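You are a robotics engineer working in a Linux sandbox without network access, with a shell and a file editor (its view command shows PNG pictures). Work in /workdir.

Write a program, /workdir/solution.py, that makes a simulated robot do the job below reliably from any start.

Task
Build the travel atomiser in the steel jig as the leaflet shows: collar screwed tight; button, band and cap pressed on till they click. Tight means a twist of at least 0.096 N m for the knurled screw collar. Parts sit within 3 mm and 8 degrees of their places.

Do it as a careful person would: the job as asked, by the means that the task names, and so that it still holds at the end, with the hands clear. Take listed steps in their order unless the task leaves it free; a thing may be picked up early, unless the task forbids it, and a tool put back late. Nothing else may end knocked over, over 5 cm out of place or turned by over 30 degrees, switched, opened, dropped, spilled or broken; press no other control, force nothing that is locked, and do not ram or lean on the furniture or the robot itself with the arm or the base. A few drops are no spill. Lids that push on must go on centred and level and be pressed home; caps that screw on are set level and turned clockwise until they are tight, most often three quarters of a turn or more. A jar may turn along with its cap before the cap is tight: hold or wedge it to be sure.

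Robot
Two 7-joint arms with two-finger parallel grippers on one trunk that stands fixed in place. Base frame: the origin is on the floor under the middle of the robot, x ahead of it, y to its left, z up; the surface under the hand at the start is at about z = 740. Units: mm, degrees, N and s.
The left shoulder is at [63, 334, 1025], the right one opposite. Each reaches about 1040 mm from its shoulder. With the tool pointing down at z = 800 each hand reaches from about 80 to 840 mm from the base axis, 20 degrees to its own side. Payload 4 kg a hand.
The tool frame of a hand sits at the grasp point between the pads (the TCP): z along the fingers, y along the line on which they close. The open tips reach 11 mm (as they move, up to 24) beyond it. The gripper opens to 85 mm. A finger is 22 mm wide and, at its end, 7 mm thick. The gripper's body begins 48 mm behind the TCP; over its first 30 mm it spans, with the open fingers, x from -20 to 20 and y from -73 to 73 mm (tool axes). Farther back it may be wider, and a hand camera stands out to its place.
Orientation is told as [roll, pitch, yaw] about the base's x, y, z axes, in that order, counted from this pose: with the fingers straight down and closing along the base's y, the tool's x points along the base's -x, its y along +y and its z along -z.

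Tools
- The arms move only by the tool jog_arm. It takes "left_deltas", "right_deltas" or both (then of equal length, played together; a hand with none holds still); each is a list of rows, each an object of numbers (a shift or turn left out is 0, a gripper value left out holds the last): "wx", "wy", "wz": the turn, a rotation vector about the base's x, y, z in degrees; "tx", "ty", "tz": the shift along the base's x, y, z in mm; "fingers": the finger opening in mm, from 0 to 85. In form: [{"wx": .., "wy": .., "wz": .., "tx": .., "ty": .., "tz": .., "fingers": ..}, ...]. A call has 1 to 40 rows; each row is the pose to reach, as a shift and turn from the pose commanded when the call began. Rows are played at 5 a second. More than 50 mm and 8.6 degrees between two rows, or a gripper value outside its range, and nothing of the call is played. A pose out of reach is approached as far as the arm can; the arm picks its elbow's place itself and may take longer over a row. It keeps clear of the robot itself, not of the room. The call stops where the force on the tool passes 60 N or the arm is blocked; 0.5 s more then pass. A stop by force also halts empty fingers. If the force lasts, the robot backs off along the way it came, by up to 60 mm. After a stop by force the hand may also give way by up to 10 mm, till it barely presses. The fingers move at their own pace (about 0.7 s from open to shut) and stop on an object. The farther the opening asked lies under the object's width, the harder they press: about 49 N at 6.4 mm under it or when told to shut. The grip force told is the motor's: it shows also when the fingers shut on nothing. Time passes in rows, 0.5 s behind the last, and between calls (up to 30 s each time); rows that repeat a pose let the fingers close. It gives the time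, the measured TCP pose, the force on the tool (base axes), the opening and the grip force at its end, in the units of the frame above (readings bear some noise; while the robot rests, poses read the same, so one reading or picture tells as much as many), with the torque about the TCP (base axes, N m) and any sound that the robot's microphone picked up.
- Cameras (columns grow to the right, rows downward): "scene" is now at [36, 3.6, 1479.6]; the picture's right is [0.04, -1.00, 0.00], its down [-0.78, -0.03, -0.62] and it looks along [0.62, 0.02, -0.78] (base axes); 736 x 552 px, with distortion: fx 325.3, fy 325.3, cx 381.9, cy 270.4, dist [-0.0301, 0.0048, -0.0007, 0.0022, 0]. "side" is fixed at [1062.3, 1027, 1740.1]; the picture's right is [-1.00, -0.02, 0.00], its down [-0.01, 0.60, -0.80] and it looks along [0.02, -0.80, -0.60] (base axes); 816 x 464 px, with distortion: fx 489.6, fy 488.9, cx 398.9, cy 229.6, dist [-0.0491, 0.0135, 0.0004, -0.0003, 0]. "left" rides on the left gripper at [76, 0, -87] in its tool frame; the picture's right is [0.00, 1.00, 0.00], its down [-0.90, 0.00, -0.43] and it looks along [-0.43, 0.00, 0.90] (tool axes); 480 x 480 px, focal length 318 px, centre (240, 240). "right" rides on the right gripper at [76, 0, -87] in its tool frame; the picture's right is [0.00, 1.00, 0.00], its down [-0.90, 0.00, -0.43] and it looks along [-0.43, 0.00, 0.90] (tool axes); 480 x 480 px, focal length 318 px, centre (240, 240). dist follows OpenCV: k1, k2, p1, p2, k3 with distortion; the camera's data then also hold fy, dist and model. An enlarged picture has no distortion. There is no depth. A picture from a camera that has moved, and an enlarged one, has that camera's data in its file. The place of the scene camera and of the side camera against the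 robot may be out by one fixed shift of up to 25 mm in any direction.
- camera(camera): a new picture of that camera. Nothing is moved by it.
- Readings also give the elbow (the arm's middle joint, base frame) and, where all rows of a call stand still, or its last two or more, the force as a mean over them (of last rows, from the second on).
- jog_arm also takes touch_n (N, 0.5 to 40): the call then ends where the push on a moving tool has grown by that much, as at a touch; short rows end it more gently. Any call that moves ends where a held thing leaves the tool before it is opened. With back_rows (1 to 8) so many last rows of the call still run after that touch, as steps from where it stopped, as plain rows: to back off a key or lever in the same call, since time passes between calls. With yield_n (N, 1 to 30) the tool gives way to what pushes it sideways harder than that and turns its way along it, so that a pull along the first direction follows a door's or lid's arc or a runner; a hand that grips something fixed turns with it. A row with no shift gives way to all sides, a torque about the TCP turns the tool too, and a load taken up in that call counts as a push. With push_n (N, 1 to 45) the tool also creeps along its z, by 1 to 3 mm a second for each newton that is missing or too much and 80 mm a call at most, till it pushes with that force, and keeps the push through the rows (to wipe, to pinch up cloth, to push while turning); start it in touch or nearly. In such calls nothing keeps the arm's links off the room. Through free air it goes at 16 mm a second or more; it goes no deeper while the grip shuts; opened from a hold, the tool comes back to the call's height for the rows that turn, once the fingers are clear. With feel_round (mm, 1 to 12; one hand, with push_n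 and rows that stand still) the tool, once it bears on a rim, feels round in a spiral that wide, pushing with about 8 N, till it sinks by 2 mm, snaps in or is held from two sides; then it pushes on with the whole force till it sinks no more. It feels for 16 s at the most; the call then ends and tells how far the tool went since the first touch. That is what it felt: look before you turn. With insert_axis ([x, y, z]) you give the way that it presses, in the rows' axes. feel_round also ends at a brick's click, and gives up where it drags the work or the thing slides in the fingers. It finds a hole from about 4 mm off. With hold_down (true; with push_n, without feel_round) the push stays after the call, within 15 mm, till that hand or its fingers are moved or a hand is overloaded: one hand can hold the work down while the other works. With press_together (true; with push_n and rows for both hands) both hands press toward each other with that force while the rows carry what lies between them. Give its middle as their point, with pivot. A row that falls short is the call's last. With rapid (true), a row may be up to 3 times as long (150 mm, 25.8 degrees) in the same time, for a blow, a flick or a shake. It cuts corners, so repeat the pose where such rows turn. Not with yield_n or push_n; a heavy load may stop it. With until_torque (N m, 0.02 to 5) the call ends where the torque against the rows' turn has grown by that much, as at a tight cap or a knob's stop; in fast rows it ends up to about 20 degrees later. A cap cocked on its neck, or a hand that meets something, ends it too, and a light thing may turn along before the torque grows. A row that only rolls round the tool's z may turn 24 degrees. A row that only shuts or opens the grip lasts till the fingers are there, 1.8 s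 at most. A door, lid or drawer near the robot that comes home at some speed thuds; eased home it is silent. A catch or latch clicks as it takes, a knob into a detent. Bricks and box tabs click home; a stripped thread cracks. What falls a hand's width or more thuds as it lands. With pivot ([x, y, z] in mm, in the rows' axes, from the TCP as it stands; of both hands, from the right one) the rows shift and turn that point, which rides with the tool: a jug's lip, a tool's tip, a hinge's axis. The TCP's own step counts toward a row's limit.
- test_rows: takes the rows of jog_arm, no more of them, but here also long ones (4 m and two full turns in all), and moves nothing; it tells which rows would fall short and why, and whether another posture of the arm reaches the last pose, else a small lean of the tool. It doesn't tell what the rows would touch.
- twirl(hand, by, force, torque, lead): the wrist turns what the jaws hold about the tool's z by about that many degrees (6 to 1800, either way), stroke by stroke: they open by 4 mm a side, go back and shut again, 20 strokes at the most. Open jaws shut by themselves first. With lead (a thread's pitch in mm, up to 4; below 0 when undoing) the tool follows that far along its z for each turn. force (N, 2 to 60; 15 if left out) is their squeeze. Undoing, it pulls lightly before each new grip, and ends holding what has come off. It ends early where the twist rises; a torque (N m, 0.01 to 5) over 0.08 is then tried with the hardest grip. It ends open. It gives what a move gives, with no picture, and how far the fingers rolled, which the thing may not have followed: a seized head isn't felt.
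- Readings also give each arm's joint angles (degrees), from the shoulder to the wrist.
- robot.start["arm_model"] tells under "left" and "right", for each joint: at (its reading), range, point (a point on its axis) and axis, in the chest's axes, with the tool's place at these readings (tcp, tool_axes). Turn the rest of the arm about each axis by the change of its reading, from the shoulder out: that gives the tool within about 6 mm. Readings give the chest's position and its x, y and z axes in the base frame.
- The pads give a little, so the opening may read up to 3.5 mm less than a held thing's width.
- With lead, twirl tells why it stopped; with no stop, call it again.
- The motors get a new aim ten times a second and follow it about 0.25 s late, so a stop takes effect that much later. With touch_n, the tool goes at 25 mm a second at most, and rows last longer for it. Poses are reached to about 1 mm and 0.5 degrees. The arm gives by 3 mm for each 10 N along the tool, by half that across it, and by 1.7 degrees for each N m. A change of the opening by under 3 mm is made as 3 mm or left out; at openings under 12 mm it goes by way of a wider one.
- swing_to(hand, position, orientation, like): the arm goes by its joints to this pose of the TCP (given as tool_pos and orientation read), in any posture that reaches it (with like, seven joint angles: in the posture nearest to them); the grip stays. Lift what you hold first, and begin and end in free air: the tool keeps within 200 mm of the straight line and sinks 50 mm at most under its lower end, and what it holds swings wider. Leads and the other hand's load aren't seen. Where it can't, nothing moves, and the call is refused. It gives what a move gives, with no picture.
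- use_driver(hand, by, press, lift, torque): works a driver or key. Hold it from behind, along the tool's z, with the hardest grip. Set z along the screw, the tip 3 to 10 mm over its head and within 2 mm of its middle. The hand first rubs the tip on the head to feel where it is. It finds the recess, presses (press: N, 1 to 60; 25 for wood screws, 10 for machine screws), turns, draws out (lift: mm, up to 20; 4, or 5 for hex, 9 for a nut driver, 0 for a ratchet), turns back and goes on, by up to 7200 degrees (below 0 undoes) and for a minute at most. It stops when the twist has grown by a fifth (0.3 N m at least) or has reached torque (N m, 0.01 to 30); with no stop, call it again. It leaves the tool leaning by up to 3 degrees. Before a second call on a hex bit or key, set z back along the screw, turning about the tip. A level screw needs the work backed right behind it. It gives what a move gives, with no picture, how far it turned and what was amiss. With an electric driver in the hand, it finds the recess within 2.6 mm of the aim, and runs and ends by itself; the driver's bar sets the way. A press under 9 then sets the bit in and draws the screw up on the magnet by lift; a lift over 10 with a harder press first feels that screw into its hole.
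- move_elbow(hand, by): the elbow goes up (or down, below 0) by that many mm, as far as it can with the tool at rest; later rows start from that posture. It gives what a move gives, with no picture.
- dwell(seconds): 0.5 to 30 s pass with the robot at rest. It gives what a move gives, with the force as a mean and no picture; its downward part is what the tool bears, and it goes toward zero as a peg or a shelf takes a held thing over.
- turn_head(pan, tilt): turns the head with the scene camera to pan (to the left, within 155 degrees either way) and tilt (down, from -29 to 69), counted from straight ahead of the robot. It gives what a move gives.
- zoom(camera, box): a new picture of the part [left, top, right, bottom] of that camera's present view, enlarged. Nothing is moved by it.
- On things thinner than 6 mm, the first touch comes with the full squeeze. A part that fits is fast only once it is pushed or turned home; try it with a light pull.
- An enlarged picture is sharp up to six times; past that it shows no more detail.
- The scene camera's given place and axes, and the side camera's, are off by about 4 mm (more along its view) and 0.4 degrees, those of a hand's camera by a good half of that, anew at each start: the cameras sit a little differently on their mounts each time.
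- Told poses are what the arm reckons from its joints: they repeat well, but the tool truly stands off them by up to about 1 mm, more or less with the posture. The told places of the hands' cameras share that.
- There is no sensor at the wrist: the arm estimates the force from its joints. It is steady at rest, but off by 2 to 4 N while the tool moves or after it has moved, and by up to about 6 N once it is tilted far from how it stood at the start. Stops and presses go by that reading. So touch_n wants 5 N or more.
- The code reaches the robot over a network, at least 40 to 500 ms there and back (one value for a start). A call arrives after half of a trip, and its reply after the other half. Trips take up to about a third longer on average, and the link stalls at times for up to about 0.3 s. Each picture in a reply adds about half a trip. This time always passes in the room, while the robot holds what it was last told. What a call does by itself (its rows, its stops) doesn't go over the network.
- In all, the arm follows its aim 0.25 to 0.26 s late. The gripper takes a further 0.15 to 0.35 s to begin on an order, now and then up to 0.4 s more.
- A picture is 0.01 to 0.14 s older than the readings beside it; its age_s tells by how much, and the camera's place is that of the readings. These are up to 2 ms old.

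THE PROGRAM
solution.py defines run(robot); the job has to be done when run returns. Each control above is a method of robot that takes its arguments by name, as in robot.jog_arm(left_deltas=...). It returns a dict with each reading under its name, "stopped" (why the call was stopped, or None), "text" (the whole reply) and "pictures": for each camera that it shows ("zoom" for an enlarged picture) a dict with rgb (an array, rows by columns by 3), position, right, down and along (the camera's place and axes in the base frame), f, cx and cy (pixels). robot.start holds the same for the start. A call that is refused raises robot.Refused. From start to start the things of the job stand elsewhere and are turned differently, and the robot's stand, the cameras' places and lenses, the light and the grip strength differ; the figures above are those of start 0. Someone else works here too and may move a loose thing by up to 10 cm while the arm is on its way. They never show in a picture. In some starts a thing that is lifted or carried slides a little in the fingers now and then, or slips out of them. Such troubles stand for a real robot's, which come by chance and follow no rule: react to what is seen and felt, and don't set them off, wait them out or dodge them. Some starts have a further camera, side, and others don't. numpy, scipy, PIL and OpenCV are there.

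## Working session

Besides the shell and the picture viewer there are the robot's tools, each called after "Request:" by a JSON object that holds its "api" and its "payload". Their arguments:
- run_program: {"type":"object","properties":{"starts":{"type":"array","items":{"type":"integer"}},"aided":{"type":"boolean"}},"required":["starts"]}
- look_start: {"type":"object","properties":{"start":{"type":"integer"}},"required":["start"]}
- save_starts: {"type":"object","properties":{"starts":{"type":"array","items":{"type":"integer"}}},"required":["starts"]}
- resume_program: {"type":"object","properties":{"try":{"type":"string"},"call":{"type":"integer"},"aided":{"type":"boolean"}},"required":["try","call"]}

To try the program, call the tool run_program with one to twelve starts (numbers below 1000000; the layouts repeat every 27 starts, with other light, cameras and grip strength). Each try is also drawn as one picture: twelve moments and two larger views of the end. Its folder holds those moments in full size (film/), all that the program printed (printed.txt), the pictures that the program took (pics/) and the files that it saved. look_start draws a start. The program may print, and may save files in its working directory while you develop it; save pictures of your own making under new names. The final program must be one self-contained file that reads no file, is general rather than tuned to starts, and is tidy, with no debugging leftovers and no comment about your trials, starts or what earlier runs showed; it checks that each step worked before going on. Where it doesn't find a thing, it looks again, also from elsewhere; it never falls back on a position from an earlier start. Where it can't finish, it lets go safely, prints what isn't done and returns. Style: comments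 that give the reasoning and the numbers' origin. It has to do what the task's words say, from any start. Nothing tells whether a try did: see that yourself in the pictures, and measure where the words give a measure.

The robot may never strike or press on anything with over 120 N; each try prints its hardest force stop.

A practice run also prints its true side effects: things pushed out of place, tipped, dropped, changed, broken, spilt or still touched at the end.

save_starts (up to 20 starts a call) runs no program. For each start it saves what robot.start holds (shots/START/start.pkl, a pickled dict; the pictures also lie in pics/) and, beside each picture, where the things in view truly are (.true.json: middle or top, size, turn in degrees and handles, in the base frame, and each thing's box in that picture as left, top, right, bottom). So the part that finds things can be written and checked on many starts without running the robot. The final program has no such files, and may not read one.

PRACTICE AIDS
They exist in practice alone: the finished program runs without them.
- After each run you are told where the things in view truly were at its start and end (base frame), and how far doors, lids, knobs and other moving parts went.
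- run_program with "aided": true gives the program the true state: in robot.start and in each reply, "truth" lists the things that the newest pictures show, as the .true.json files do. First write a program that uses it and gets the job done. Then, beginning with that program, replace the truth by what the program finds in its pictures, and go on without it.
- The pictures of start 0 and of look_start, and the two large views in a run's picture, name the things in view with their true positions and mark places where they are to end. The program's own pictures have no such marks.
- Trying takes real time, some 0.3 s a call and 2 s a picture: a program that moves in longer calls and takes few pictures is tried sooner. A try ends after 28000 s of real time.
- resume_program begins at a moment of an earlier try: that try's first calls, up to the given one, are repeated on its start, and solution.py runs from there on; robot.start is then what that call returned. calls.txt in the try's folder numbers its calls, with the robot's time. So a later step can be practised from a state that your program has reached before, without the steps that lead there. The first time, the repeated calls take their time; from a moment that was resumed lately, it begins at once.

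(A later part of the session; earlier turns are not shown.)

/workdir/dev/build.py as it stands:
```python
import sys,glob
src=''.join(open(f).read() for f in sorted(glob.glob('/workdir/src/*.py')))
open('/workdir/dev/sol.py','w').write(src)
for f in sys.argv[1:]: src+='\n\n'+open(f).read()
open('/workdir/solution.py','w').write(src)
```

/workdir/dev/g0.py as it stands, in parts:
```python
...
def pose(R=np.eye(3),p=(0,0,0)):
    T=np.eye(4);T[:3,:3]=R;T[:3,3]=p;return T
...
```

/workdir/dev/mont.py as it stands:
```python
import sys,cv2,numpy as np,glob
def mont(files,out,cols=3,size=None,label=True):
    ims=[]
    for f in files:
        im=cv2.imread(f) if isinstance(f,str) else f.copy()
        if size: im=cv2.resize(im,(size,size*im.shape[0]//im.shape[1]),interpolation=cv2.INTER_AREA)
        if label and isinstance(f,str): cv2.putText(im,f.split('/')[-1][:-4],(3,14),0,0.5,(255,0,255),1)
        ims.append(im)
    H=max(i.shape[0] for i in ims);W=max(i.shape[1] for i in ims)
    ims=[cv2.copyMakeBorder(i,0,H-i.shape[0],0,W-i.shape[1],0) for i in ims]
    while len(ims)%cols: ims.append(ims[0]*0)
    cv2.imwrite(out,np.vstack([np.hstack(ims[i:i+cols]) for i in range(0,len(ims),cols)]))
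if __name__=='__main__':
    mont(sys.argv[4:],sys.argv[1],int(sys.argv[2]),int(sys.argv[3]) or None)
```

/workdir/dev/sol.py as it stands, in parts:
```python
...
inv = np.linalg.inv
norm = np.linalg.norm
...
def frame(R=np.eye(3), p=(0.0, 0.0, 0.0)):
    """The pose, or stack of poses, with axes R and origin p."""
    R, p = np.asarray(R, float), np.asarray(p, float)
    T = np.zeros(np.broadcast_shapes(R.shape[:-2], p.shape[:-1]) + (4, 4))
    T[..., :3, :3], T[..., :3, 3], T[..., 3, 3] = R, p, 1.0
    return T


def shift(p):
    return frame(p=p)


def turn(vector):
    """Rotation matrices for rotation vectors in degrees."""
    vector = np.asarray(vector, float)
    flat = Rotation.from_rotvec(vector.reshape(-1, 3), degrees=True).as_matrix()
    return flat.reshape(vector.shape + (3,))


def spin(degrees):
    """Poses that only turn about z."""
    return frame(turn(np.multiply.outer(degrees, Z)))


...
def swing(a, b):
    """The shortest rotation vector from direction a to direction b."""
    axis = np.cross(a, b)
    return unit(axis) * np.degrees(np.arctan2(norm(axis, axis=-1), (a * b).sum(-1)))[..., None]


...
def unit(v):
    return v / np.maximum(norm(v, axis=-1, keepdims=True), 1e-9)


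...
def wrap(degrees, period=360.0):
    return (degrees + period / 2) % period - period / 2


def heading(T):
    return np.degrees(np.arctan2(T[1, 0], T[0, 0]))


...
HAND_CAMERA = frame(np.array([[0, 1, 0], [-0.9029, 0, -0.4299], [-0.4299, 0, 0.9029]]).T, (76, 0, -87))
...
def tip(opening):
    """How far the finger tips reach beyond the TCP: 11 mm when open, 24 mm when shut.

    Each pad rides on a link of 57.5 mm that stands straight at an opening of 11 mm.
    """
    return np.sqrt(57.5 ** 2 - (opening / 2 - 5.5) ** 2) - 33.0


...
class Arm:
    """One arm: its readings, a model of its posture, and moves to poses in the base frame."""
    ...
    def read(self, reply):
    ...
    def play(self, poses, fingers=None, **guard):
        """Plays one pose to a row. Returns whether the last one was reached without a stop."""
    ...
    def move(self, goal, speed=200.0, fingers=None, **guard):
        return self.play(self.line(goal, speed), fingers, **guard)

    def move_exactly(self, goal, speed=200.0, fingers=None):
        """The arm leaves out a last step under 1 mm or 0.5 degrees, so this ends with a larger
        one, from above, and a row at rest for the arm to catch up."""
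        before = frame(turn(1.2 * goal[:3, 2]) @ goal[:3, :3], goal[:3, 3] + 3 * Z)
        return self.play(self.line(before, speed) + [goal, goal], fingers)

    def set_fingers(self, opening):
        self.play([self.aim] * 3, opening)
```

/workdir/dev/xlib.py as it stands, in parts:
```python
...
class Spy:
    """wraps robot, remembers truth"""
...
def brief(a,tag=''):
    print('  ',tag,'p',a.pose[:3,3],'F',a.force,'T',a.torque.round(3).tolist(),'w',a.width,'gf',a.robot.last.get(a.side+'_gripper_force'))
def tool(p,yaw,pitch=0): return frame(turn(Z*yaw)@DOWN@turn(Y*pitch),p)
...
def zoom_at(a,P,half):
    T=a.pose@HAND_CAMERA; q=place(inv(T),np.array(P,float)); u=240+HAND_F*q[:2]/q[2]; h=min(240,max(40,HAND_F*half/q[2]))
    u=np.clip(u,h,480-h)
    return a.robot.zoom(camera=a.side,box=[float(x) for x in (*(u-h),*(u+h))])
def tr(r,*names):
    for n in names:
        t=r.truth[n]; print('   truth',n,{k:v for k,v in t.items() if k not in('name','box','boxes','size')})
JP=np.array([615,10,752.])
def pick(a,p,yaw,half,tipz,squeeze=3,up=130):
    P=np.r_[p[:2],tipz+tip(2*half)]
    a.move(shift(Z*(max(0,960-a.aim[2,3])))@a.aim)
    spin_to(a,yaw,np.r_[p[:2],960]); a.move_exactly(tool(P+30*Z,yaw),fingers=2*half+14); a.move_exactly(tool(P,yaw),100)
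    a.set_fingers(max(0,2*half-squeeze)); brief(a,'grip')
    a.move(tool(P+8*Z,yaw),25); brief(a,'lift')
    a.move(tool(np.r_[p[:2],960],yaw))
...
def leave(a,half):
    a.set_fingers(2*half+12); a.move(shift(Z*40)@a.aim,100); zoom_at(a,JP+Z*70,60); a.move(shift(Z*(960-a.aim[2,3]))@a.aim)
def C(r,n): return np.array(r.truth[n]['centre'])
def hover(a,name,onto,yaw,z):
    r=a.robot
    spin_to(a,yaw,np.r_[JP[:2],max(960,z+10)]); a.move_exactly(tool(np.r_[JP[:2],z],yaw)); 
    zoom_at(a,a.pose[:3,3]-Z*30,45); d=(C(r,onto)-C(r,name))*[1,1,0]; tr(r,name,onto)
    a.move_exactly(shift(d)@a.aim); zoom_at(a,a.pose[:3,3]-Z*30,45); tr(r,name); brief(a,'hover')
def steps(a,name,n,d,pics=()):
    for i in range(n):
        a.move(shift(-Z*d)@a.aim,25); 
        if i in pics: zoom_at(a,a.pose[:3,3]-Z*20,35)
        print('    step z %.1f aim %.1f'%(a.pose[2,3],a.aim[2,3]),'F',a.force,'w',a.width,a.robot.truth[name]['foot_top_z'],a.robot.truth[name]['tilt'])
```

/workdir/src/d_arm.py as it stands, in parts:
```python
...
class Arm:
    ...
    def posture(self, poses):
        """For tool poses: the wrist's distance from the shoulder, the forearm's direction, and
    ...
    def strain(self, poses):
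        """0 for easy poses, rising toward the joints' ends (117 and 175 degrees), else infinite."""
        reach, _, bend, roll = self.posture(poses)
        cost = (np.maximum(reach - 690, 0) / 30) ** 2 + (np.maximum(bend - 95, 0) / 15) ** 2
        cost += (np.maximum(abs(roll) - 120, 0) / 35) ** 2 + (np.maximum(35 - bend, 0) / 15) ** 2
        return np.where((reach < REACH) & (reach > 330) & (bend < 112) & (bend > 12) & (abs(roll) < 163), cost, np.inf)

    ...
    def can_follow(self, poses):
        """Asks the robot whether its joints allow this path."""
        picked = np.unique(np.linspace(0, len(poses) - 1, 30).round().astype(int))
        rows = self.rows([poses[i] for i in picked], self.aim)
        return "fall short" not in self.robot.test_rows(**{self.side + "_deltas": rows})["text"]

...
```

```bash
cd /workdir && tail -1 runs/018_start8/calls.txt; cat > dev/x1.py <<'EOF'
def run(robot):
    r=Spy(robot); L,R=Arm(r,'left'),Arm(r,'right'); a=L
    R.move(tool(np.array([500,-400,1050.]),-90))
    print('sleeve')
    G=tool(np.zeros(3),90,-25); G[:3,3]=np.array([0,0,20.])-tip(36)*G[:3,2]     # in the sleeve frame
    print(G[:3,:3])
    P=shift((742,183,752))
    a.move(shift(Z*180)@P@G); a.move_exactly(shift(Z*40)@P@G,fingers=52); a.move_exactly(P@G,100); a.set_fingers(32); brief(a,'grip'); zoom_at(a,P[:3,3]+Z*15,40)
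    a.move(shift(Z*160)@P@G); P=shift((615.5,10.5,882)); a.move(shift(Z*30)@P@G); a.move_exactly(P@G); zoom_at(a,P[:3,3],50); tr(r,'sleeve','case')
    a.move_exactly(shift(-Z*52)@P@G,50); zoom_at(a,P[:3,3]-Z*52,50); tr(r,'sleeve','case'); brief(a)
    a.move(shift(-Z*106)@P@G,25,touch_n=7); brief(a,'in'); zoom_at(a,P[:3,3]-Z*90,50); tr(r,'sleeve','case')
    steps(a,'sleeve',3,3,(0,2))
    a.move(shift(Z*9)@a.aim); a.set_fingers(50); a.move(shift(Z*150)@a.aim); zoom_at(a,JP+Z*70,60); tr(r,'sleeve','case')
    L.move(tool(np.array([500,400,1050.]),90))
    print('band'); a=R; pick(R,np.array([614,-77.]),-50,18.5,752+2,squeeze=5)
    hover(R,'band','case',-90,882+2+23)
    R.move_exactly(shift(-Z*52)@R.aim,50); zoom_at(R,R.pose[:3,3]-Z*20,40); tr(r,'band','case')
    R.move(shift(-Z*22)@R.aim,25,touch_n=6); brief(R,'in'); zoom_at(R,R.pose[:3,3]-Z*20,40); tr(r,'band','case')
    steps(R,'band',10,3,(1,3,5,7,9))
    leave(R,18.5); tr(r,'band','sleeve')
EOF
python dev/build.py dev/xlib.py dev/x1.py
```

```text
136 276.4 s jog_arm
```

Request:
{"api": "resume_program", "payload": {"try": "018_start8", "call": 136, "aided": true}}

```text
start 8: the program ran to its end; ended at 359 s after 59 calls; force stops 0; side effects: none; picture: runs/019_start8/film.png
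truly, at the start (base frame, mm): square atomiser case middle [689.0, 126.0, 783.0], turned 113.0 degrees; square refill vial middle [728.0, 67.0, 792.0], turned 31.0 degrees; neck seal middle [585.0, 110.0, 764.0], turned -90.0 degrees; atomiser pump middle [690.0, -160.0, 795.0], turned -90.0 degrees; leather case sleeve middle [742.0, 183.0, 768.0], turned -90.0 degrees; knurled screw collar middle [633.0, -248.0, 749.0], turned -144.0 degrees; spray button middle [624.0, -178.0, 759.0], turned 15.0 degrees; copper trim band middle [614.0, -77.0, 756.0], turned 40.0 degrees; tall atomiser cap middle [786.0, -148.0, 763.0], turned -12.0 degrees; steel atomiser jig middle [615.0, 10.0, 764.0], turned -90.0 degrees; atomiser parts board middle [645.0, 10.0, 777.0], turned -90.0 degrees
truly, at the end (base frame, mm): square atomiser case middle [616.0, 10.0, 791.0], turned 90.0 degrees; square refill vial middle [616.0, 11.0, 804.0], turned 0.0 degrees; atomiser pump middle [616.0, 11.0, 830.0], turned -95.0 degrees; leather case sleeve middle [742.0, 183.0, 768.0], turned -90.0 degrees; knurled screw collar middle [616.0, 11.0, 846.0], turned -144.0 degrees; spray button middle [616.0, 11.0, 871.0], turned 12.0 degrees; copper trim band middle [616.0, -68.0, 756.0], turned 39.0 degrees; tall atomiser cap middle [786.0, -148.0, 763.0], turned -12.0 degrees; steel atomiser jig middle [615.0, 10.0, 764.0], turned -90.0 degrees; atomiser parts board middle [645.0, 10.0, 777.0], turned -90.0 degrees; atomiser leaflet middle [894.0, 114.0, 873.0], turned -84.0 degrees
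, 785.0] 0
    step z 808.3 aim 808.0 F [0.6 2.4 2.2] w 32.3 [752.0, 785.0] 0
      > ['left hand out of reach, approached as far as the arm can: row 3 (row 3: joint 4, 6 at its end (1 is at the shoulder); short by 29.']
   truth sleeve {'centre': [742.0, 183.0, 768.0], 'yaw': -90.0, 'tilt': 0, 'foot_top_z': [752.0, 785.0]}
   truth case {'centre': [616.0, 10.0, 791.0], 'yaw': 90.0, 'tilt': 0, 'foot_top_z': [760.0, 822.0]}
band
   grip p [614.3 -76.6 778. ] F [-1.5 -0.1  3.2] T [0.02, -0.07, 0.12] w 36.8 gf 21.4
   lift p [614.3 -77.  785.4] F [-0.9 -0.4 -0.1] T [0.16, -0.18, 0.1] w 36.8 gf 21.1
      > ['stopped in row 4 (right hand): the held thing left the tool; the commanded pose is now the measured one']
   truth band {'centre': [616.0, -68.0, 756.0], 'yaw': 39.0, 'tilt': 0, 'foot_top_z': [752.0, 761.0]}
   truth case {'centre': [616.0, 10.0, 791.0], 'yaw': 90.0, 'tilt': 0, 'foot_top_z': [760.0, 822.0]}
   truth band {'centre': [616.0, -68.0, 756.0], 'yaw': 39.0, 'tilt': 0, 'foot_top_z': [752.0, 761.0]}
   hover p [614.8  87.9 907.2] F [-1.2 -1.1  0.6] T [0.1, -0.12, 0.08] w 31.6 gf None
   truth band {'centre': [616.0, -68.0, 756.0], 'yaw': 39.0, 'tilt': 0, 'foot_top_z': [752.0, 761.0]}
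   truth case {'centre': [616.0, 10.0, 791.0], 'yaw': 90.0, 'tilt': 0, 'foot_top_z': [760.0, 822.0]}
   in p [615.   87.9 832.8] F [-0.2 -0.4  2.1] T [0.08, -0.07, 0.17] w 31.6 gf 0.0
   truth band {'centre': [616.0, -68.0, 756.0], 'yaw': 39.0, 'tilt': 0, 'foot_top_z': [752.0, 761.0]}
   truth case {'centre': [616.0, 10.0, 791.0], 'yaw': 90.0, 'tilt': 0, 'foot_top_z': [760.0, 822.0]}
    step z 829.5 aim 830.0 F [-0.4 -0.4  2.2] w 31.6 [752.0, 761.0] 0
    step z 827.5 aim 827.0 F [0.3 0.2 2.1] w 31.6 [752.0, 761.0] 0
    step z 824.0 aim 824.0 F [-2.  -0.1  3.1] w 31.6 [752.0, 761.0] 0
    step z 821.0 aim 821.0 F [-0.8 -0.5  1.9] w 31.6 [752.0, 761.0] 0
    step z 817.9 aim 818.0 F [ 0.2 -0.7  1.5] w 31.6 [752.0, 761.0] 0
    step z 815.0 aim 815.0 F [-0.6  0.1  1.9] w 31.6 [752.0, 761.0] 0
    step z 812.3 aim 812.0 F [-2.3 -0.2  1. ] w 31.6 [752.0, 761.0] 0
    step z 808.5 aim 809.0 F [-0.2  2.3  1.2] w 31.6 [752.0, 761.0] 0
    step z 805.4 aim 806.0 F [-0.9 -0.9  2. ] w 31.6 [752.0, 761.0] 0
    step z 802.5 aim 803.0 F [1.  0.5 2.6] w 31.6 [752.0, 761.0] 0
   truth band {'centre': [616.0, -68.0, 756.0], 'yaw': 39.0, 'tilt': 0, 'foot_top_z': [752.0, 761.0]}
   truth sleeve {'centre': [742.0, 183.0, 768.0], 'yaw': -90.0, 'tilt': 0, 'foot_top_z': [752.0, 785.0]}
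```

```bash
cd /workdir && head -22 runs/019_start8/printed.txt | cut -c1-200
```

```text
sleeve
[[-0.  -1.   0. ]
 [-0.9  0.   0.4]
 [-0.4  0.  -0.9]]
      > ['left hand out of reach, approached as far as the arm can: row 8 (row 8: joint 4 at its end (1 is at the shoulder); short by 8.0 mm']
      > ['left hand out of reach, approached as far as the arm can: row 4 (row 4: joint 4 at its end (1 is at the shoulder); short by 39.0 m']
      > ['left hand out of reach, approached as far as the arm can: row 4 (row 4: joint 4 at its end (1 is at the shoulder); short by 20.0 m']
   grip p [737.3 177.7 814.4] F [1.1 2.  0.7] T [-0.39, 0.22, 0.12] w 32.3 gf 0.1
      > ['left hand out of reach, approached as far as the arm can: row 1 (row 1: joint 4 at its end (1 is at the shoulder); short by 12.0 m']
      > ['left hand out of reach, approached as far as the arm can: row 6 (row 6: joint 4, 6 at its end (1 is at the shoulder); short by 35.']
      > ['left hand out of reach, approached as far as the arm can: row 2 (row 2: joint 4, 6 at its end (1 is at the shoulder); short by 31.']
   truth sleeve {'centre': [742.0, 183.0, 768.0], 'yaw': -90.0, 'tilt': 0, 'foot_top_z': [752.0, 785.0]}
   truth case {'centre': [616.0, 10.0, 791.0], 'yaw': 90.0, 'tilt': 0, 'foot_top_z': [760.0, 822.0]}
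   truth sleeve {'centre': [742.0, 183.0, 768.0], 'yaw': -90.0, 'tilt': 0, 'foot_top_z': [752.0, 785.0]}
   truth case {'centre': [616.0, 10.0, 791.0], 'yaw': 90.0, 'tilt': 0, 'foot_top_z': [760.0, 822.0]}
    p [615.6   0.1 871.5] F [-1.7  3.9  1.6] T [-0.58, -0.13, -0.03] w 32.3 gf None
   in p [615.1  -0.6 817.9] F [-1.7  2.5  0.5] T [-0.41, 0.02, -0.06] w 32.3 gf 0.2
   truth sleeve {'centre': [742.0, 183.0, 768.0], 'yaw': -90.0, 'tilt': 0, 'foot_top_z': [752.0, 785.0]}
   truth case {'centre': [616.0, 10.0, 791.0], 'yaw': 90.0, 'tilt': 0, 'foot_top_z': [760.0, 822.0]}
    step z 814.6 aim 814.0 F [0.1 1.9 1.4] w 32.3 [752.0, 785.0] 0
    step z 811.4 aim 811.0 F [0.7 3.2 0.5] w 32.3 [752.0, 785.0] 0
    step z 808.3 aim 808.0 F [0.6 2.4 2.2] w 32.3 [752.0, 785.0] 0
```

```bash
cd /workdir && python - <<'EOF'
s=open('dev/x1.py').read()
s=s.replace("G=tool(np.zeros(3),90,-25)","G=tool(np.zeros(3),180,25)").replace("    print(G[:3,:3])\n","").replace("squeeze=5)","squeeze=12)").replace("a.set_fingers(32)","a.set_fingers(28)")
open('dev/x1.py','w').write(s)
EOF
python dev/build.py dev/xlib.py dev/x1.py
```

```text
(no output)
```

Request:
{"api": "resume_program", "payload": {"try": "018_start8", "call": 136, "aided": true}}

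```text
start 8: the program ran to its end; ended at 353 s after 59 calls; force stops 0; side effects: none; picture: runs/020_start8/film.png
truly, at the start (base frame, mm): square atomiser case middle [689.0, 126.0, 783.0], turned 113.0 degrees; square refill vial middle [728.0, 67.0, 792.0], turned 31.0 degrees; neck seal middle [585.0, 110.0, 764.0], turned -90.0 degrees; atomiser pump middle [690.0, -160.0, 795.0], turned -90.0 degrees; leather case sleeve middle [742.0, 183.0, 768.0], turned -90.0 degrees; knurled screw collar middle [633.0, -248.0, 749.0], turned -144.0 degrees; spray button middle [624.0, -178.0, 759.0], turned 15.0 degrees; copper trim band middle [614.0, -77.0, 756.0], turned 40.0 degrees; tall atomiser cap middle [786.0, -148.0, 763.0], turned -12.0 degrees; steel atomiser jig middle [615.0, 10.0, 764.0], turned -90.0 degrees; atomiser parts board middle [645.0, 10.0, 777.0], turned -90.0 degrees
truly, at the end (base frame, mm): square atomiser case middle [617.0, 11.0, 791.0], turned 90.0 degrees; square refill vial middle [617.0, 11.0, 804.0], turned 0.0 degrees; atomiser pump middle [617.0, 12.0, 830.0], turned -95.0 degrees; leather case sleeve middle [616.0, 12.0, 796.0], turned -90.0 degrees; knurled screw collar middle [617.0, 11.0, 846.0], turned -143.0 degrees; spray button middle [617.0, 12.0, 871.0], turned 13.0 degrees; copper trim band middle [617.0, 11.0, 818.0], turned 0.0 degrees; tall atomiser cap middle [786.0, -148.0, 763.0], turned -12.0 degrees; steel atomiser jig middle [616.0, 10.0, 764.0], turned -90.0 degrees; atomiser parts board middle [645.0, 10.0, 777.0], turned -90.0 degrees; atomiser leaflet middle [894.0, 114.0, 873.0], turned -84.0 degrees
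 [-1.   4.1  7.3] w 36.0 [780.0, 813.0] 0
    step z 821.1 aim 815.2 F [-1.4  3.3 10.9] w 36.0 [780.0, 813.0] 0
    step z 821.0 aim 812.2 F [-2.8  4.2 15.1] w 36.0 [780.0, 813.0] 0
   truth sleeve {'centre': [616.0, 11.0, 796.0], 'yaw': -90.0, 'tilt': 0, 'foot_top_z': [780.0, 813.0]}
   truth case {'centre': [616.0, 10.0, 791.0], 'yaw': 90.0, 'tilt': 0, 'foot_top_z': [760.0, 822.0]}
band
   grip p [614.3 -77.4 777.5] F [0.8 0.8 1.1] T [-0.02, 0.17, 0.18] w 36.8 gf 42.9
   lift p [614.1 -77.3 784.5] F [-0.8  0.9 -1. ] T [-0.02, -0.1, -0.04] w 36.8 gf 42.4
   truth band {'centre': [616.0, 9.0, 886.0], 'yaw': 0.0, 'tilt': 0, 'foot_top_z': [882.0, 891.0]}
   truth case {'centre': [616.0, 10.0, 791.0], 'yaw': 90.0, 'tilt': 0, 'foot_top_z': [760.0, 822.0]}
   truth band {'centre': [615.0, 10.0, 886.0], 'yaw': 0.0, 'tilt': 0, 'foot_top_z': [882.0, 891.0]}
   hover p [615.5  10.6 906.8] F [0.6 0.9 0.4] T [-0.14, 0.06, 0.13] w 36.8 gf None
   truth band {'centre': [615.0, 11.0, 834.0], 'yaw': 0.0, 'tilt': 0, 'foot_top_z': [829.0, 839.0]}
   truth case {'centre': [616.0, 10.0, 791.0], 'yaw': 90.0, 'tilt': 0, 'foot_top_z': [760.0, 822.0]}
      > ["stopped in row 5 (right hand): the force on the tool changed by as much as was asked; the commanded pose now lies on the row's lin"]
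   in p [615.5  10.7 839.9] F [-1.1 -1.6  2.2] T [0.15, -0.22, 0.02] w 36.8 gf 43.0
   truth band {'centre': [615.0, 11.0, 819.0], 'yaw': 0.0, 'tilt': 0, 'foot_top_z': [815.0, 824.0]}
   truth case {'centre': [616.0, 10.0, 791.0], 'yaw': 90.0, 'tilt': 0, 'foot_top_z': [760.0, 822.0]}
    step z 839.8 aim 836.9 F [-2. -2.  6.] w 36.8 [814.0, 823.0] 0
    step z 839.8 aim 833.9 F [-2.2 -2.8  9.9] w 36.8 [814.0, 823.0] 0
    step z 839.7 aim 830.9 F [-3.2 -3.6 13.8] w 36.8 [814.0, 823.0] 0
    step z 839.5 aim 827.9 F [-3.7 -3.4 17.3] w 36.8 [814.0, 823.0] 1
      > ['heard: snap']
    step z 838.5 aim 824.9 F [-5.2 -4.8 19.6] w 36.8 [813.0, 822.0] 0
    step z 838.4 aim 821.9 F [-6.6 -5.7 23.9] w 36.8 [813.0, 822.0] 0
    step z 838.2 aim 818.9 F [-7.7 -6.1 26. ] w 36.8 [813.0, 822.0] 0
    step z 837.8 aim 815.9 F [-8.8 -5.8 29.8] w 36.8 [813.0, 822.0] 0
    step z 836.7 aim 812.9 F [-8.4 -5.3 32.6] w 36.8 [813.0, 822.0] 0
    step z 835.5 aim 809.9 F [-9.2 -7.3 37. ] w 36.8 [813.0, 822.0] 0
   truth band {'centre': [617.0, 11.0, 818.0], 'yaw': 0.0, 'tilt': 0, 'foot_top_z': [813.0, 822.0]}
   truth sleeve {'centre': [616.0, 12.0, 796.0], 'yaw': -90.0, 'tilt': 0, 'foot_top_z': [780.0, 813.0]}
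```

```bash
cd /workdir && tail -1 runs/020_start8/calls.txt
cat > dev/x1.py <<'EOF'
def grasp(phi,z,flip,beyond=8):
    zz=np.array([np.sin(np.radians(phi)),0,-np.cos(np.radians(phi))]); y=Y*flip
    return frame(np.stack([np.cross(y,zz),y,zz],1),Z*z-(tip(34)-beyond)*zz)
def run(robot):
    r=Spy(robot); L,R=Arm(r,'left'),Arm(r,'right'); a=R
    P=shift((786,-148,763))@spin(-12)@frame(turn(Y*102))@shift(-31.3*Z); G=grasp(112,31,-1)
    a.move(shift(Z*140)@P@G); a.move_exactly(shift(Z*40)@P@G,fingers=52); a.move_exactly(P@G,100); a.set_fingers(28); brief(a,'grip')
    a.move(shift(Z*140)@P@G); print(a.joints)
    at=lambda x,y,z,yaw: shift((x,y,z))@spin(yaw)@frame(turn(Y*90))@shift(-31.3*Z)
    a.move(at(560,-170,900,-12)@G); a.play([at(560,-170,900,-12+8*i)@G for i in range(1,23)]); print(a.joints)
    P=at(560,-170,769.2,164); a.move_exactly(shift(Z*6)@P@G); a.move(shift(-Z*3)@P@G,25,touch_n=6); brief(a,'down'); a.set_fingers(52); a.move(shift(Z*60)@a.aim); zoom_at(a,P[:3,3],60); tr(r,'cap')
    G=grasp(45,42,-1); a.move(shift(Z*60)@P@G); a.move_exactly(P@G,100); a.set_fingers(26); brief(a,'grip'); zoom_at(a,P[:3,3],60); a.move(shift(Z*160)@P@G)
    P=shift((616.5,11.5,884))@spin(0); print((P@G)[:3,:3],a.aim[:3,:3])
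    a.move(shift(Z*30)@P@G); a.move_exactly(P@G); zoom_at(a,P[:3,3],60); tr(r,'cap','button'); print(a.joints)
    a.move(shift(-Z*66)@P@G,25,touch_n=6); brief(a,'in'); zoom_at(a,P[:3,3]-Z*50,50); tr(r,'cap')
    steps(R,'cap',10,3,(1,3,5,7,9))
    leave(R,17.2); tr(r,'band','cap')
EOF
python dev/build.py dev/xlib.py dev/x1.py
```

```text
195 352.9 s jog_arm
```

Request:
{"api": "resume_program", "payload": {"try": "020_start8", "call": 195, "aided": true}}

```text
start 8: the program ran to its end; ended at 413 s after 41 calls; force stops 0; side effects: none; picture: runs/021_start8/film.png
truly, at the start (base frame, mm): square atomiser case middle [689.0, 126.0, 783.0], turned 113.0 degrees; square refill vial middle [728.0, 67.0, 792.0], turned 31.0 degrees; neck seal middle [585.0, 110.0, 764.0], turned -90.0 degrees; atomiser pump middle [690.0, -160.0, 795.0], turned -90.0 degrees; leather case sleeve middle [742.0, 183.0, 768.0], turned -90.0 degrees; knurled screw collar middle [633.0, -248.0, 749.0], turned -144.0 degrees; spray button middle [624.0, -178.0, 759.0], turned 15.0 degrees; copper trim band middle [614.0, -77.0, 756.0], turned 40.0 degrees; tall atomiser cap middle [786.0, -148.0, 763.0], turned -12.0 degrees; steel atomiser jig middle [615.0, 10.0, 764.0], turned -90.0 degrees; atomiser parts board middle [645.0, 10.0, 777.0], turned -90.0 degrees
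truly, at the end (base frame, mm): square atomiser case middle [617.0, 11.0, 791.0], turned 90.0 degrees; square refill vial middle [617.0, 11.0, 804.0], turned 0.0 degrees; leather case sleeve middle [617.0, 12.0, 796.0], turned -91.0 degrees; knurled screw collar middle [617.0, 11.0, 846.0], turned -143.0 degrees; spray button middle [617.0, 11.0, 871.0], turned 9.0 degrees; copper trim band middle [617.0, 11.0, 818.0], turned 0.0 degrees; tall atomiser cap middle [617.0, 11.0, 854.0], turned 180.0 degrees; steel atomiser jig middle [616.0, 11.0, 764.0], turned -90.0 degrees; atomiser parts board middle [646.0, 10.0, 777.0], turned -90.0 degrees; atomiser leaflet middle [894.0, 114.0, 873.0], turned -84.0 degrees
   grip p [ 783.6 -147.6  777.8] F [-1.2  0.8  1.8] T [-0.14, -0.08, 0.02] w 34.0 gf 25.6
[ 16.5  66.4   3.9  18.1   1.1  86.8 -27.4]
[ -7.7  61.8 -56.8  53.4  30.7  98.  128.8]
   down p [ 566.1 -171.7  782.1] F [-2.2 -0.4  5.5] T [-0.11, -0.18, 0.35] w 34.0 gf 25.7
   truth cap {'centre': [560.0, -171.0, 769.0], 'yaw': -177.0, 'tilt': 90, 'foot_top_z': [752.0, 786.0]}
   grip p [ 539.6 -164.2  779.7] F [-2.1 -0.1  1.8] T [0.1, -0.03, 0.11] w 34.0 gf 41.8
[[ 0.7  0.   0.7]
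 [ 0.  -1.   0. ]
 [ 0.7  0.  -0.7]] [[-0.7  0.3  0.7]
 [ 0.2  1.  -0.2]
 [-0.7  0.  -0.7]]
   truth cap {'centre': [617.0, 10.0, 914.0], 'yaw': 180.0, 'tilt': 0, 'foot_top_z': [883.0, 946.0]}
   truth button {'centre': [616.0, 11.0, 871.0], 'yaw': 13.0, 'tilt': 0, 'foot_top_z': [864.0, 878.0]}
[  32.3   37.4  -21.4   97.    80.9   43.9 -107.7]
      > ["stopped in row 14 (right hand): the force on the tool changed by as much as was asked; the commanded pose now lies on the row's li"]
   in p [605.8  11.9 877.5] F [-2.3  0.4  3.4] T [0.19, 0.09, -0.05] w 34.0 gf 42.2
   truth cap {'centre': [617.0, 11.0, 856.0], 'yaw': 180.0, 'tilt': 0, 'foot_top_z': [824.0, 887.0]}
    step z 877.3 aim 874.5 F [-2.7 -0.3  5.6] w 34.0 [824.0, 887.0] 0
    step z 877.2 aim 871.5 F [-3.9 -1.3  9.9] w 34.0 [824.0, 887.0] 1
    step z 877.0 aim 868.5 F [-4.8 -1.2 13.8] w 34.0 [823.0, 887.0] 1
    step z 876.9 aim 865.5 F [-6.4 -2.  18.1] w 34.0 [823.0, 887.0] 1
    step z 876.7 aim 862.5 F [-7.  -2.2 20.3] w 34.0 [823.0, 887.0] 1
      > ['heard: snap']
    step z 875.6 aim 859.5 F [-8.3 -3.4 22.2] w 34.0 [822.0, 886.0] 0
    step z 875.6 aim 856.5 F [-9.1 -3.9 25.6] w 34.0 [822.0, 886.0] 1
    step z 875.3 aim 853.5 F [-8.6 -4.  29.2] w 34.0 [822.0, 886.0] 1
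    step z 875.1 aim 850.5 F [-9.3 -4.  32.8] w 34.0 [822.0, 886.0] 1
    step z 874.4 aim 847.5 F [-9.3 -5.5 36.6] w 34.0 [822.0, 886.0] 1
   truth band {'centre': [617.0, 11.0, 818.0], 'yaw': 0.0, 'tilt': 0, 'foot_top_z': [813.0, 822.0]}
   truth cap {'centre': [617.0, 11.0, 854.0], 'yaw': 180.0, 'tilt': 0, 'foot_top_z': [823.0, 886.0]}
```

```bash
cd /workdir && cut -c1-200 runs/021_start8/printed.txt | head -24
```

```text
   grip p [ 783.6 -147.6  777.8] F [-1.2  0.8  1.8] T [-0.14, -0.08, 0.02] w 34.0 gf 25.6
[ 16.5  66.4   3.9  18.1   1.1  86.8 -27.4]
[ -7.7  61.8 -56.8  53.4  30.7  98.  128.8]
   down p [ 566.1 -171.7  782.1] F [-2.2 -0.4  5.5] T [-0.11, -0.18, 0.35] w 34.0 gf 25.7
   truth cap {'centre': [560.0, -171.0, 769.0], 'yaw': -177.0, 'tilt': 90, 'foot_top_z': [752.0, 786.0]}
   grip p [ 539.6 -164.2  779.7] F [-2.1 -0.1  1.8] T [0.1, -0.03, 0.11] w 34.0 gf 41.8
[[ 0.7  0.   0.7]
 [ 0.  -1.   0. ]
 [ 0.7  0.  -0.7]] [[-0.7  0.3  0.7]
 [ 0.2  1.  -0.2]
 [-0.7  0.  -0.7]]
   truth cap {'centre': [617.0, 10.0, 914.0], 'yaw': 180.0, 'tilt': 0, 'foot_top_z': [883.0, 946.0]}
   truth button {'centre': [616.0, 11.0, 871.0], 'yaw': 13.0, 'tilt': 0, 'foot_top_z': [864.0, 878.0]}
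[  32.3   37.4  -21.4   97.    80.9   43.9 -107.7]
      > ["stopped in row 14 (right hand): the force on the tool changed by as much as was asked; the commanded pose now lies on the row's li"]
   in p [605.8  11.9 877.5] F [-2.3  0.4  3.4] T [0.19, 0.09, -0.05] w 34.0 gf 42.2
   truth cap {'centre': [617.0, 11.0, 856.0], 'yaw': 180.0, 'tilt': 0, 'foot_top_z': [824.0, 887.0]}
    step z 877.3 aim 874.5 F [-2.7 -0.3  5.6] w 34.0 [824.0, 887.0] 0
    step z 877.2 aim 871.5 F [-3.9 -1.3  9.9] w 34.0 [824.0, 887.0] 1
    step z 877.0 aim 868.5 F [-4.8 -1.2 13.8] w 34.0 [823.0, 887.0] 1
    step z 876.9 aim 865.5 F [-6.4 -2.  18.1] w 34.0 [823.0, 887.0] 1
    step z 876.7 aim 862.5 F [-7.  -2.2 20.3] w 34.0 [823.0, 887.0] 1
      > ['heard: snap']
    step z 875.6 aim 859.5 F [-8.3 -3.4 22.2] w 34.0 [822.0, 886.0] 0
```

```bash
cd /workdir
python dev/mont.py tmp/a.png 5 320 $(ls runs/021_start8/pics/*zoom.png | tail -10 | sed -n '2p;3p;4p;10p') $(ls runs/020_start8/pics/*zoom.png | tail -16 | sed -n '1p;2p;3p;7p;10p;16p')
```

```text
(no output)
```

View /workdir/tmp/a.png

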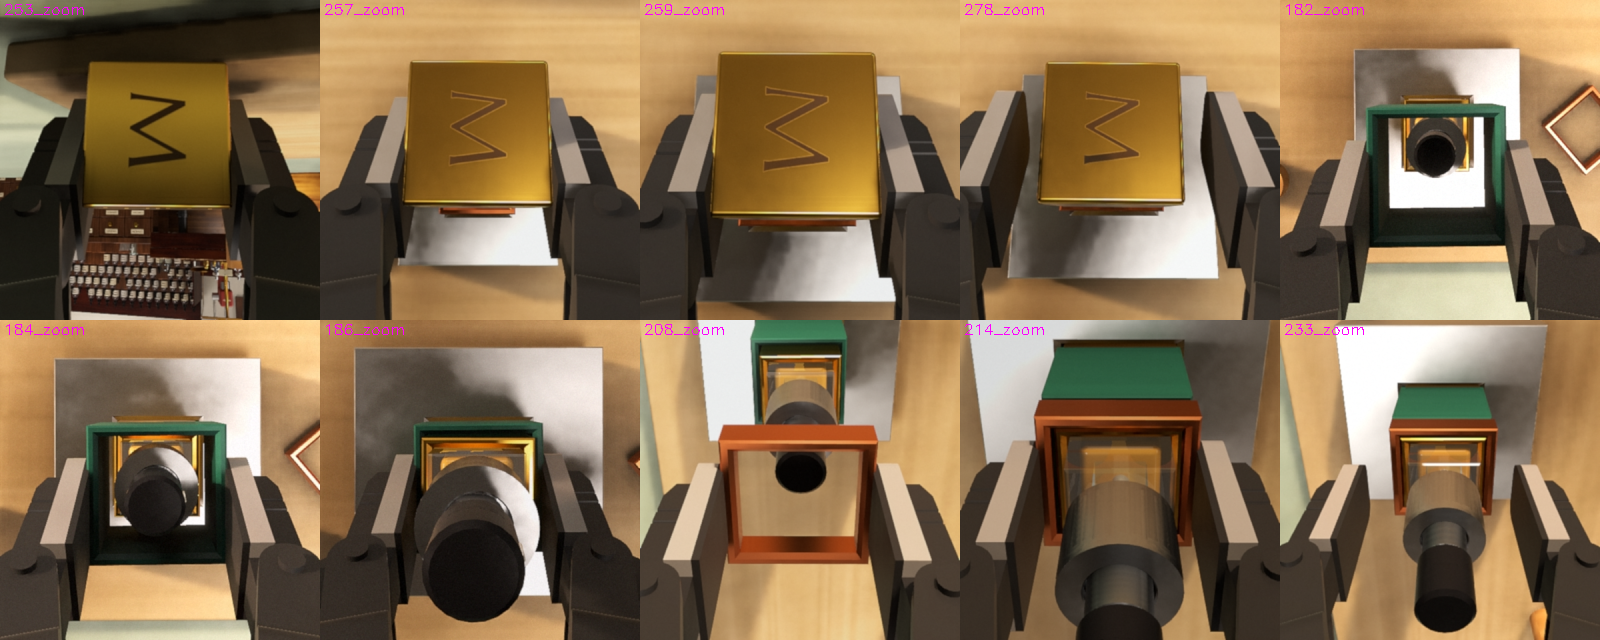

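```bash
cd /workdir
python - <<'EOF'
import json,glob
print(open(sorted(glob.glob('/workdir/runs/021_start8/pics/*zoom.json'))[-1]).read())
print(open(sorted(glob.glob('/workdir/runs/008_start8/pics/058_left.json'))[-1]).read())
EOF
grep leaflet truth.txt | head -27 | awk '{print $3,$4,$9}' | tr '\n' ';'; grep board truth.txt | head -27 | awk '{print $4,$5}' | tr '\n' ';'; grep -- '---' truth.txt | cut -c1-60 | head -27; ls runs/003_start8/pics runs/004_start8/pics | grep png | tr '\n' ' '
```

```text
{"position": [596.9, 12.4, 1002.6], "right": [0.0007, -1.0, 0.0019], "down": [-0.941, -0.0014, -0.3385], "along": [0.3385, -0.0015, -0.941], "f": 705.4, "cx": 235.3, "cy": 62.7, "age_s": 0.026}
{"position": [614.9, -65.0, 954.9], "right": [-1.0, 0.0047, -0.006], "down": [0.0018, 0.9033, 0.4289], "along": [0.0074, 0.4289, -0.9033], "f": 318.2, "cx": 240.0, "cy": 240.0, "age_s": 0.043}
[387.0, 105.0, 92.0;[382.0, 32.0, 89.0;[390.0, -10.0, 90.0;[386.0, -110.0, 91.0;[380.0, -7.0, 90.0;[381.0, -23.0, 90.0;[440.0, -110.0, 90.0;[398.0, 46.0, 90.0;[439.0, 151.0, 87.0;[397.0, -42.0, 93.0;[426.0, 61.0, 89.0;[437.0, -34.0, 92.0;[402.0, 54.0, 89.0;[440.0, -60.0, 90.0;[452.0, 47.0, 88.0;[384.0, 28.0, 89.0;[443.0, -138.0, 93.0;[438.0, -52.0, 91.0;[399.0, -11.0, 93.0;[382.0, 71.0, 88.0;[381.0, -32.0, 89.0;[385.0, -106.0, 89.0;[377.0, 101.0, 90.0;[390.0, -60.0, 90.0;[387.0, 104.0, 92.0;[382.0, 32.0, 89.0;[390.0, -10.0, 90.0;[655.0, 90.0,;[655.0, -10.0,;[655.0, -10.0,;[655.0, -110.0,;[655.0, 40.0,;[655.0, -10.0,;[655.0, 40.0,;[645.0, 10.0,;[655.0, -10.0,;[705.0, 90.0,;[705.0, -60.0,;[655.0, -10.0,;[655.0, 40.0,;[705.0, -110.0,;[645.0, 10.0,;[655.0, -60.0,;[655.0, 40.0,;[655.0, -10.0,;[655.0, -110.0,;[645.0, 10.0,;[655.0, -10.0,;[655.0, -60.0,;[655.0, 90.0,;[655.0, -10.0,;[655.0, -10.0,;---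 0 [509.0, 346.8, 1028.0] [448.8, -100.2, 1092.8] [0.0, 0
--- 1 [506.5, 195.6, 1027.3] [501.2, -210.0, 1013.7] [0.0, 0
--- 2 [497.2, 219.8, 1041.1] [400.9, -225.0, 1103.9] [0.0, -
--- 3 [536.6, 88.4, 1007.6] [474.6, -385.5, 1051.4] [0.1, -0
--- 4 [435.4, 147.2, 1077.4] [438.9, -138.0, 1067.0] [0.0, 0
--- 5 [427.9, 168.3, 1085.5] [507.9, -192.8, 1032.2] [0.0, 0
--- 6 [444.0, 116.4, 1091.3] [489.1, -392.8, 1052.4] [0.0, 0
--- 7 [421.4, 183.3, 1069.6] [518.1, -163.2, 1024.9] [0.0, 0
--- 8 [488.1, 237.3, 1058.2] [438.5, -137.6, 1099.2] [0.1, 0
--- 9 [288.5, 593.6, 1104.3] [432.1, -155.8, 1062.9] [0.0, 0
--- 10 [403.4, 221.6, 1088.9] [499.8, -213.0, 1012.6] [0.0, 
--- 11 [463.3, 286.0, 1061.8] [425.5, -175.1, 1078.5] [0.0, 
--- 12 [443.9, 119.7, 1074.7] [469.7, -274.5, 1038.6] [0.0, 
--- 13 [431.1, 159.5, 1096.5] [489.1, -238.0, 1010.2] [0.0, 
--- 14 [444.1, 117.9, 1099.7] [411.2, -205.4, 1099.2] [0.0, 
--- 15 [410.3, 207.6, 1082.6] [449.2, -97.5, 1078.2] [0.0, -
--- 16 [505.5, 277.8, 1041.1] [502.4, -207.7, 1043.0] [-0.1,
--- 17 [449.8, 96.1, 1051.3] [428.0, -335.4, 1084.0] [0.0, 0
--- 18 [495.8, 222.5, 1061.7] [415.9, -197.3, 1077.9] [0.0, 
--- 19 [434.9, 148.9, 1089.0] [465.1, -282.8, 1073.2] [0.0, 
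--- 20 [439.0, 137.5, 1063.4] [512.5, -180.3, 1026.4] [0.0, 
--- 21 [419.9, 186.1, 1075.1] [431.4, -159.5, 1070.5] [0.0, 
--- 22 [501.2, 209.5, 1015.4] [487.3, -240.5, 1051.8] [0.0, 
--- 23 [507.0, 195.2, 1021.6] [466.6, -280.5, 1067.0] [0.0, 
--- 24 [472.4, 268.7, 1075.0] [515.3, -173.7, 1015.4] [0.0, 
--- 25 [490.2, 233.2, 1001.7] [508.7, -191.7, 1029.7] [0.0, 
--- 26 [441.2, 128.4, 1044.6] [456.2, -296.0, 1039.7] [0.0, 
000_left.png 000_right.png 000_scene.png 000_side.png 000_left.png 000_right.png 000_scene.png 000_side.png 001_zoom.png 002_zoom.png 003_zoom.png 004_zoom.png 005_zoom.png 007_left.png 008_zoom.png 009_zoom.png 
```

```bash
cd /workdir && python - <<'EOF'
s=open('src/d_arm.py').read()
s+='''
    def across(self, start, goal):
        """Rows from pose to pose, with the tool rolling the way round that joint 7 allows."""
        lean = swing(start[:3, 2], goal[:3, 2])
        short_roll = heading((turn(lean) @ start[:3, :3]).T @ goal[:3, :3])
        way = goal[:3, 3] - start[:3, 3]

        def path(roll):
            n = int(max(1, np.ceil(norm(way) / 40), np.ceil((norm(lean) + abs(roll)) / 8.4)))
            s = np.arange(n + 1)[:, None] / n
            return frame(turn(s * lean) @ start[:3, :3] @ turn(s * roll * Z), start[:3, 3] + s * way)

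        rolls = np.unwrap(self.posture(path(short_roll))[3], period=360)
        now = self.sign * self.joints[6]
        end = rolls[-1] - rolls[0] + now + wrap(rolls[0] - now)
        return list(path(short_roll + wrap(end) - end)[1:])


def looking(eye, target, azimuth):
    """The tool pose that puts the camera at the eye, with the picture's top toward the azimuth.

    The fingers fill the picture's lower third, so the target is put 10 degrees over its middle.
    """
    along = unit(np.subtract(target, eye))
    right = unit(np.cross(along, turn(azimuth * Z) @ X))
    axes = np.stack([right, np.cross(along, right), along], 1) @ turn(-10 * X)
    return frame(axes, eye) @ inv(HAND_CAMERA)
'''
open('src/d_arm.py','w').write(s)
EOF
cat > dev/x2.py <<'EOF'
def run(robot):
    r=Spy(robot); arms=[Arm(r,'left'),Arm(r,'right')]; data=[]
    def go(a,T):
        path=a.across(a.aim,T); ok=a.can_follow(path); a.play(path+[T])
        print(a.side,'ok',ok,'miss %.1f'%norm(a.pose[:3,3]-T[:3,3]),'tcp',T[:3,3],'strain %.1f'%a.strain(T),np.array(a.posture(T))[[0,2,3]] if 0 else [round(float(a.posture(T)[i])) for i in (0,2,3)],a.joints[[3,5,6]])
    def snap(a,tag,tiles=False):
        p=r.camera(camera=a.side)['pictures'][a.side]; z=[]
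        if tiles:
            z=[r.zoom(camera=a.side,box=[u,v,u+240,v+240])['pictures']['zoom'] for v in (0,160) for u in (0,240)]
        data.append(dict(side=a.side,tag=tag,pic=p,tiles=z,width=a.width))
    for a in arms:
        a.move(shift(Z*(1130-a.aim[2,3]))@a.aim)
    for a in arms:
        go(a,looking((600,170*a.sign,1250),(640,170*a.sign,740),0)); snap(a,'over')
    B=C(r,'board')*[1,1,0]+752*Z; J=C(r,'jig')+12*Z
    park=lambda a: go(a,looking((520,480*a.sign,1220),(560,480*a.sign,740),-30*a.sign))
    park(arms[1])
    for a in arms:
        s=a.sign; A=B+[5,150*s,0]
        for dx,dy,az in ((-60,130,10),(45,0,-10),(-70,-120,-40)):
            go(a,looking(A+[dx,dy*s,330],A,az*s)); snap(a,'survey',True)
            data[-1]['jig']=zoom_at(a,J,70)['pictures']['zoom']
        park(a)
    pickle.dump(dict(data=data,truth=r.truth),open('survey.pkl','wb'))
EOF
python dev/build.py dev/xlib.py dev/x2.py
```

```text
(no output)
```

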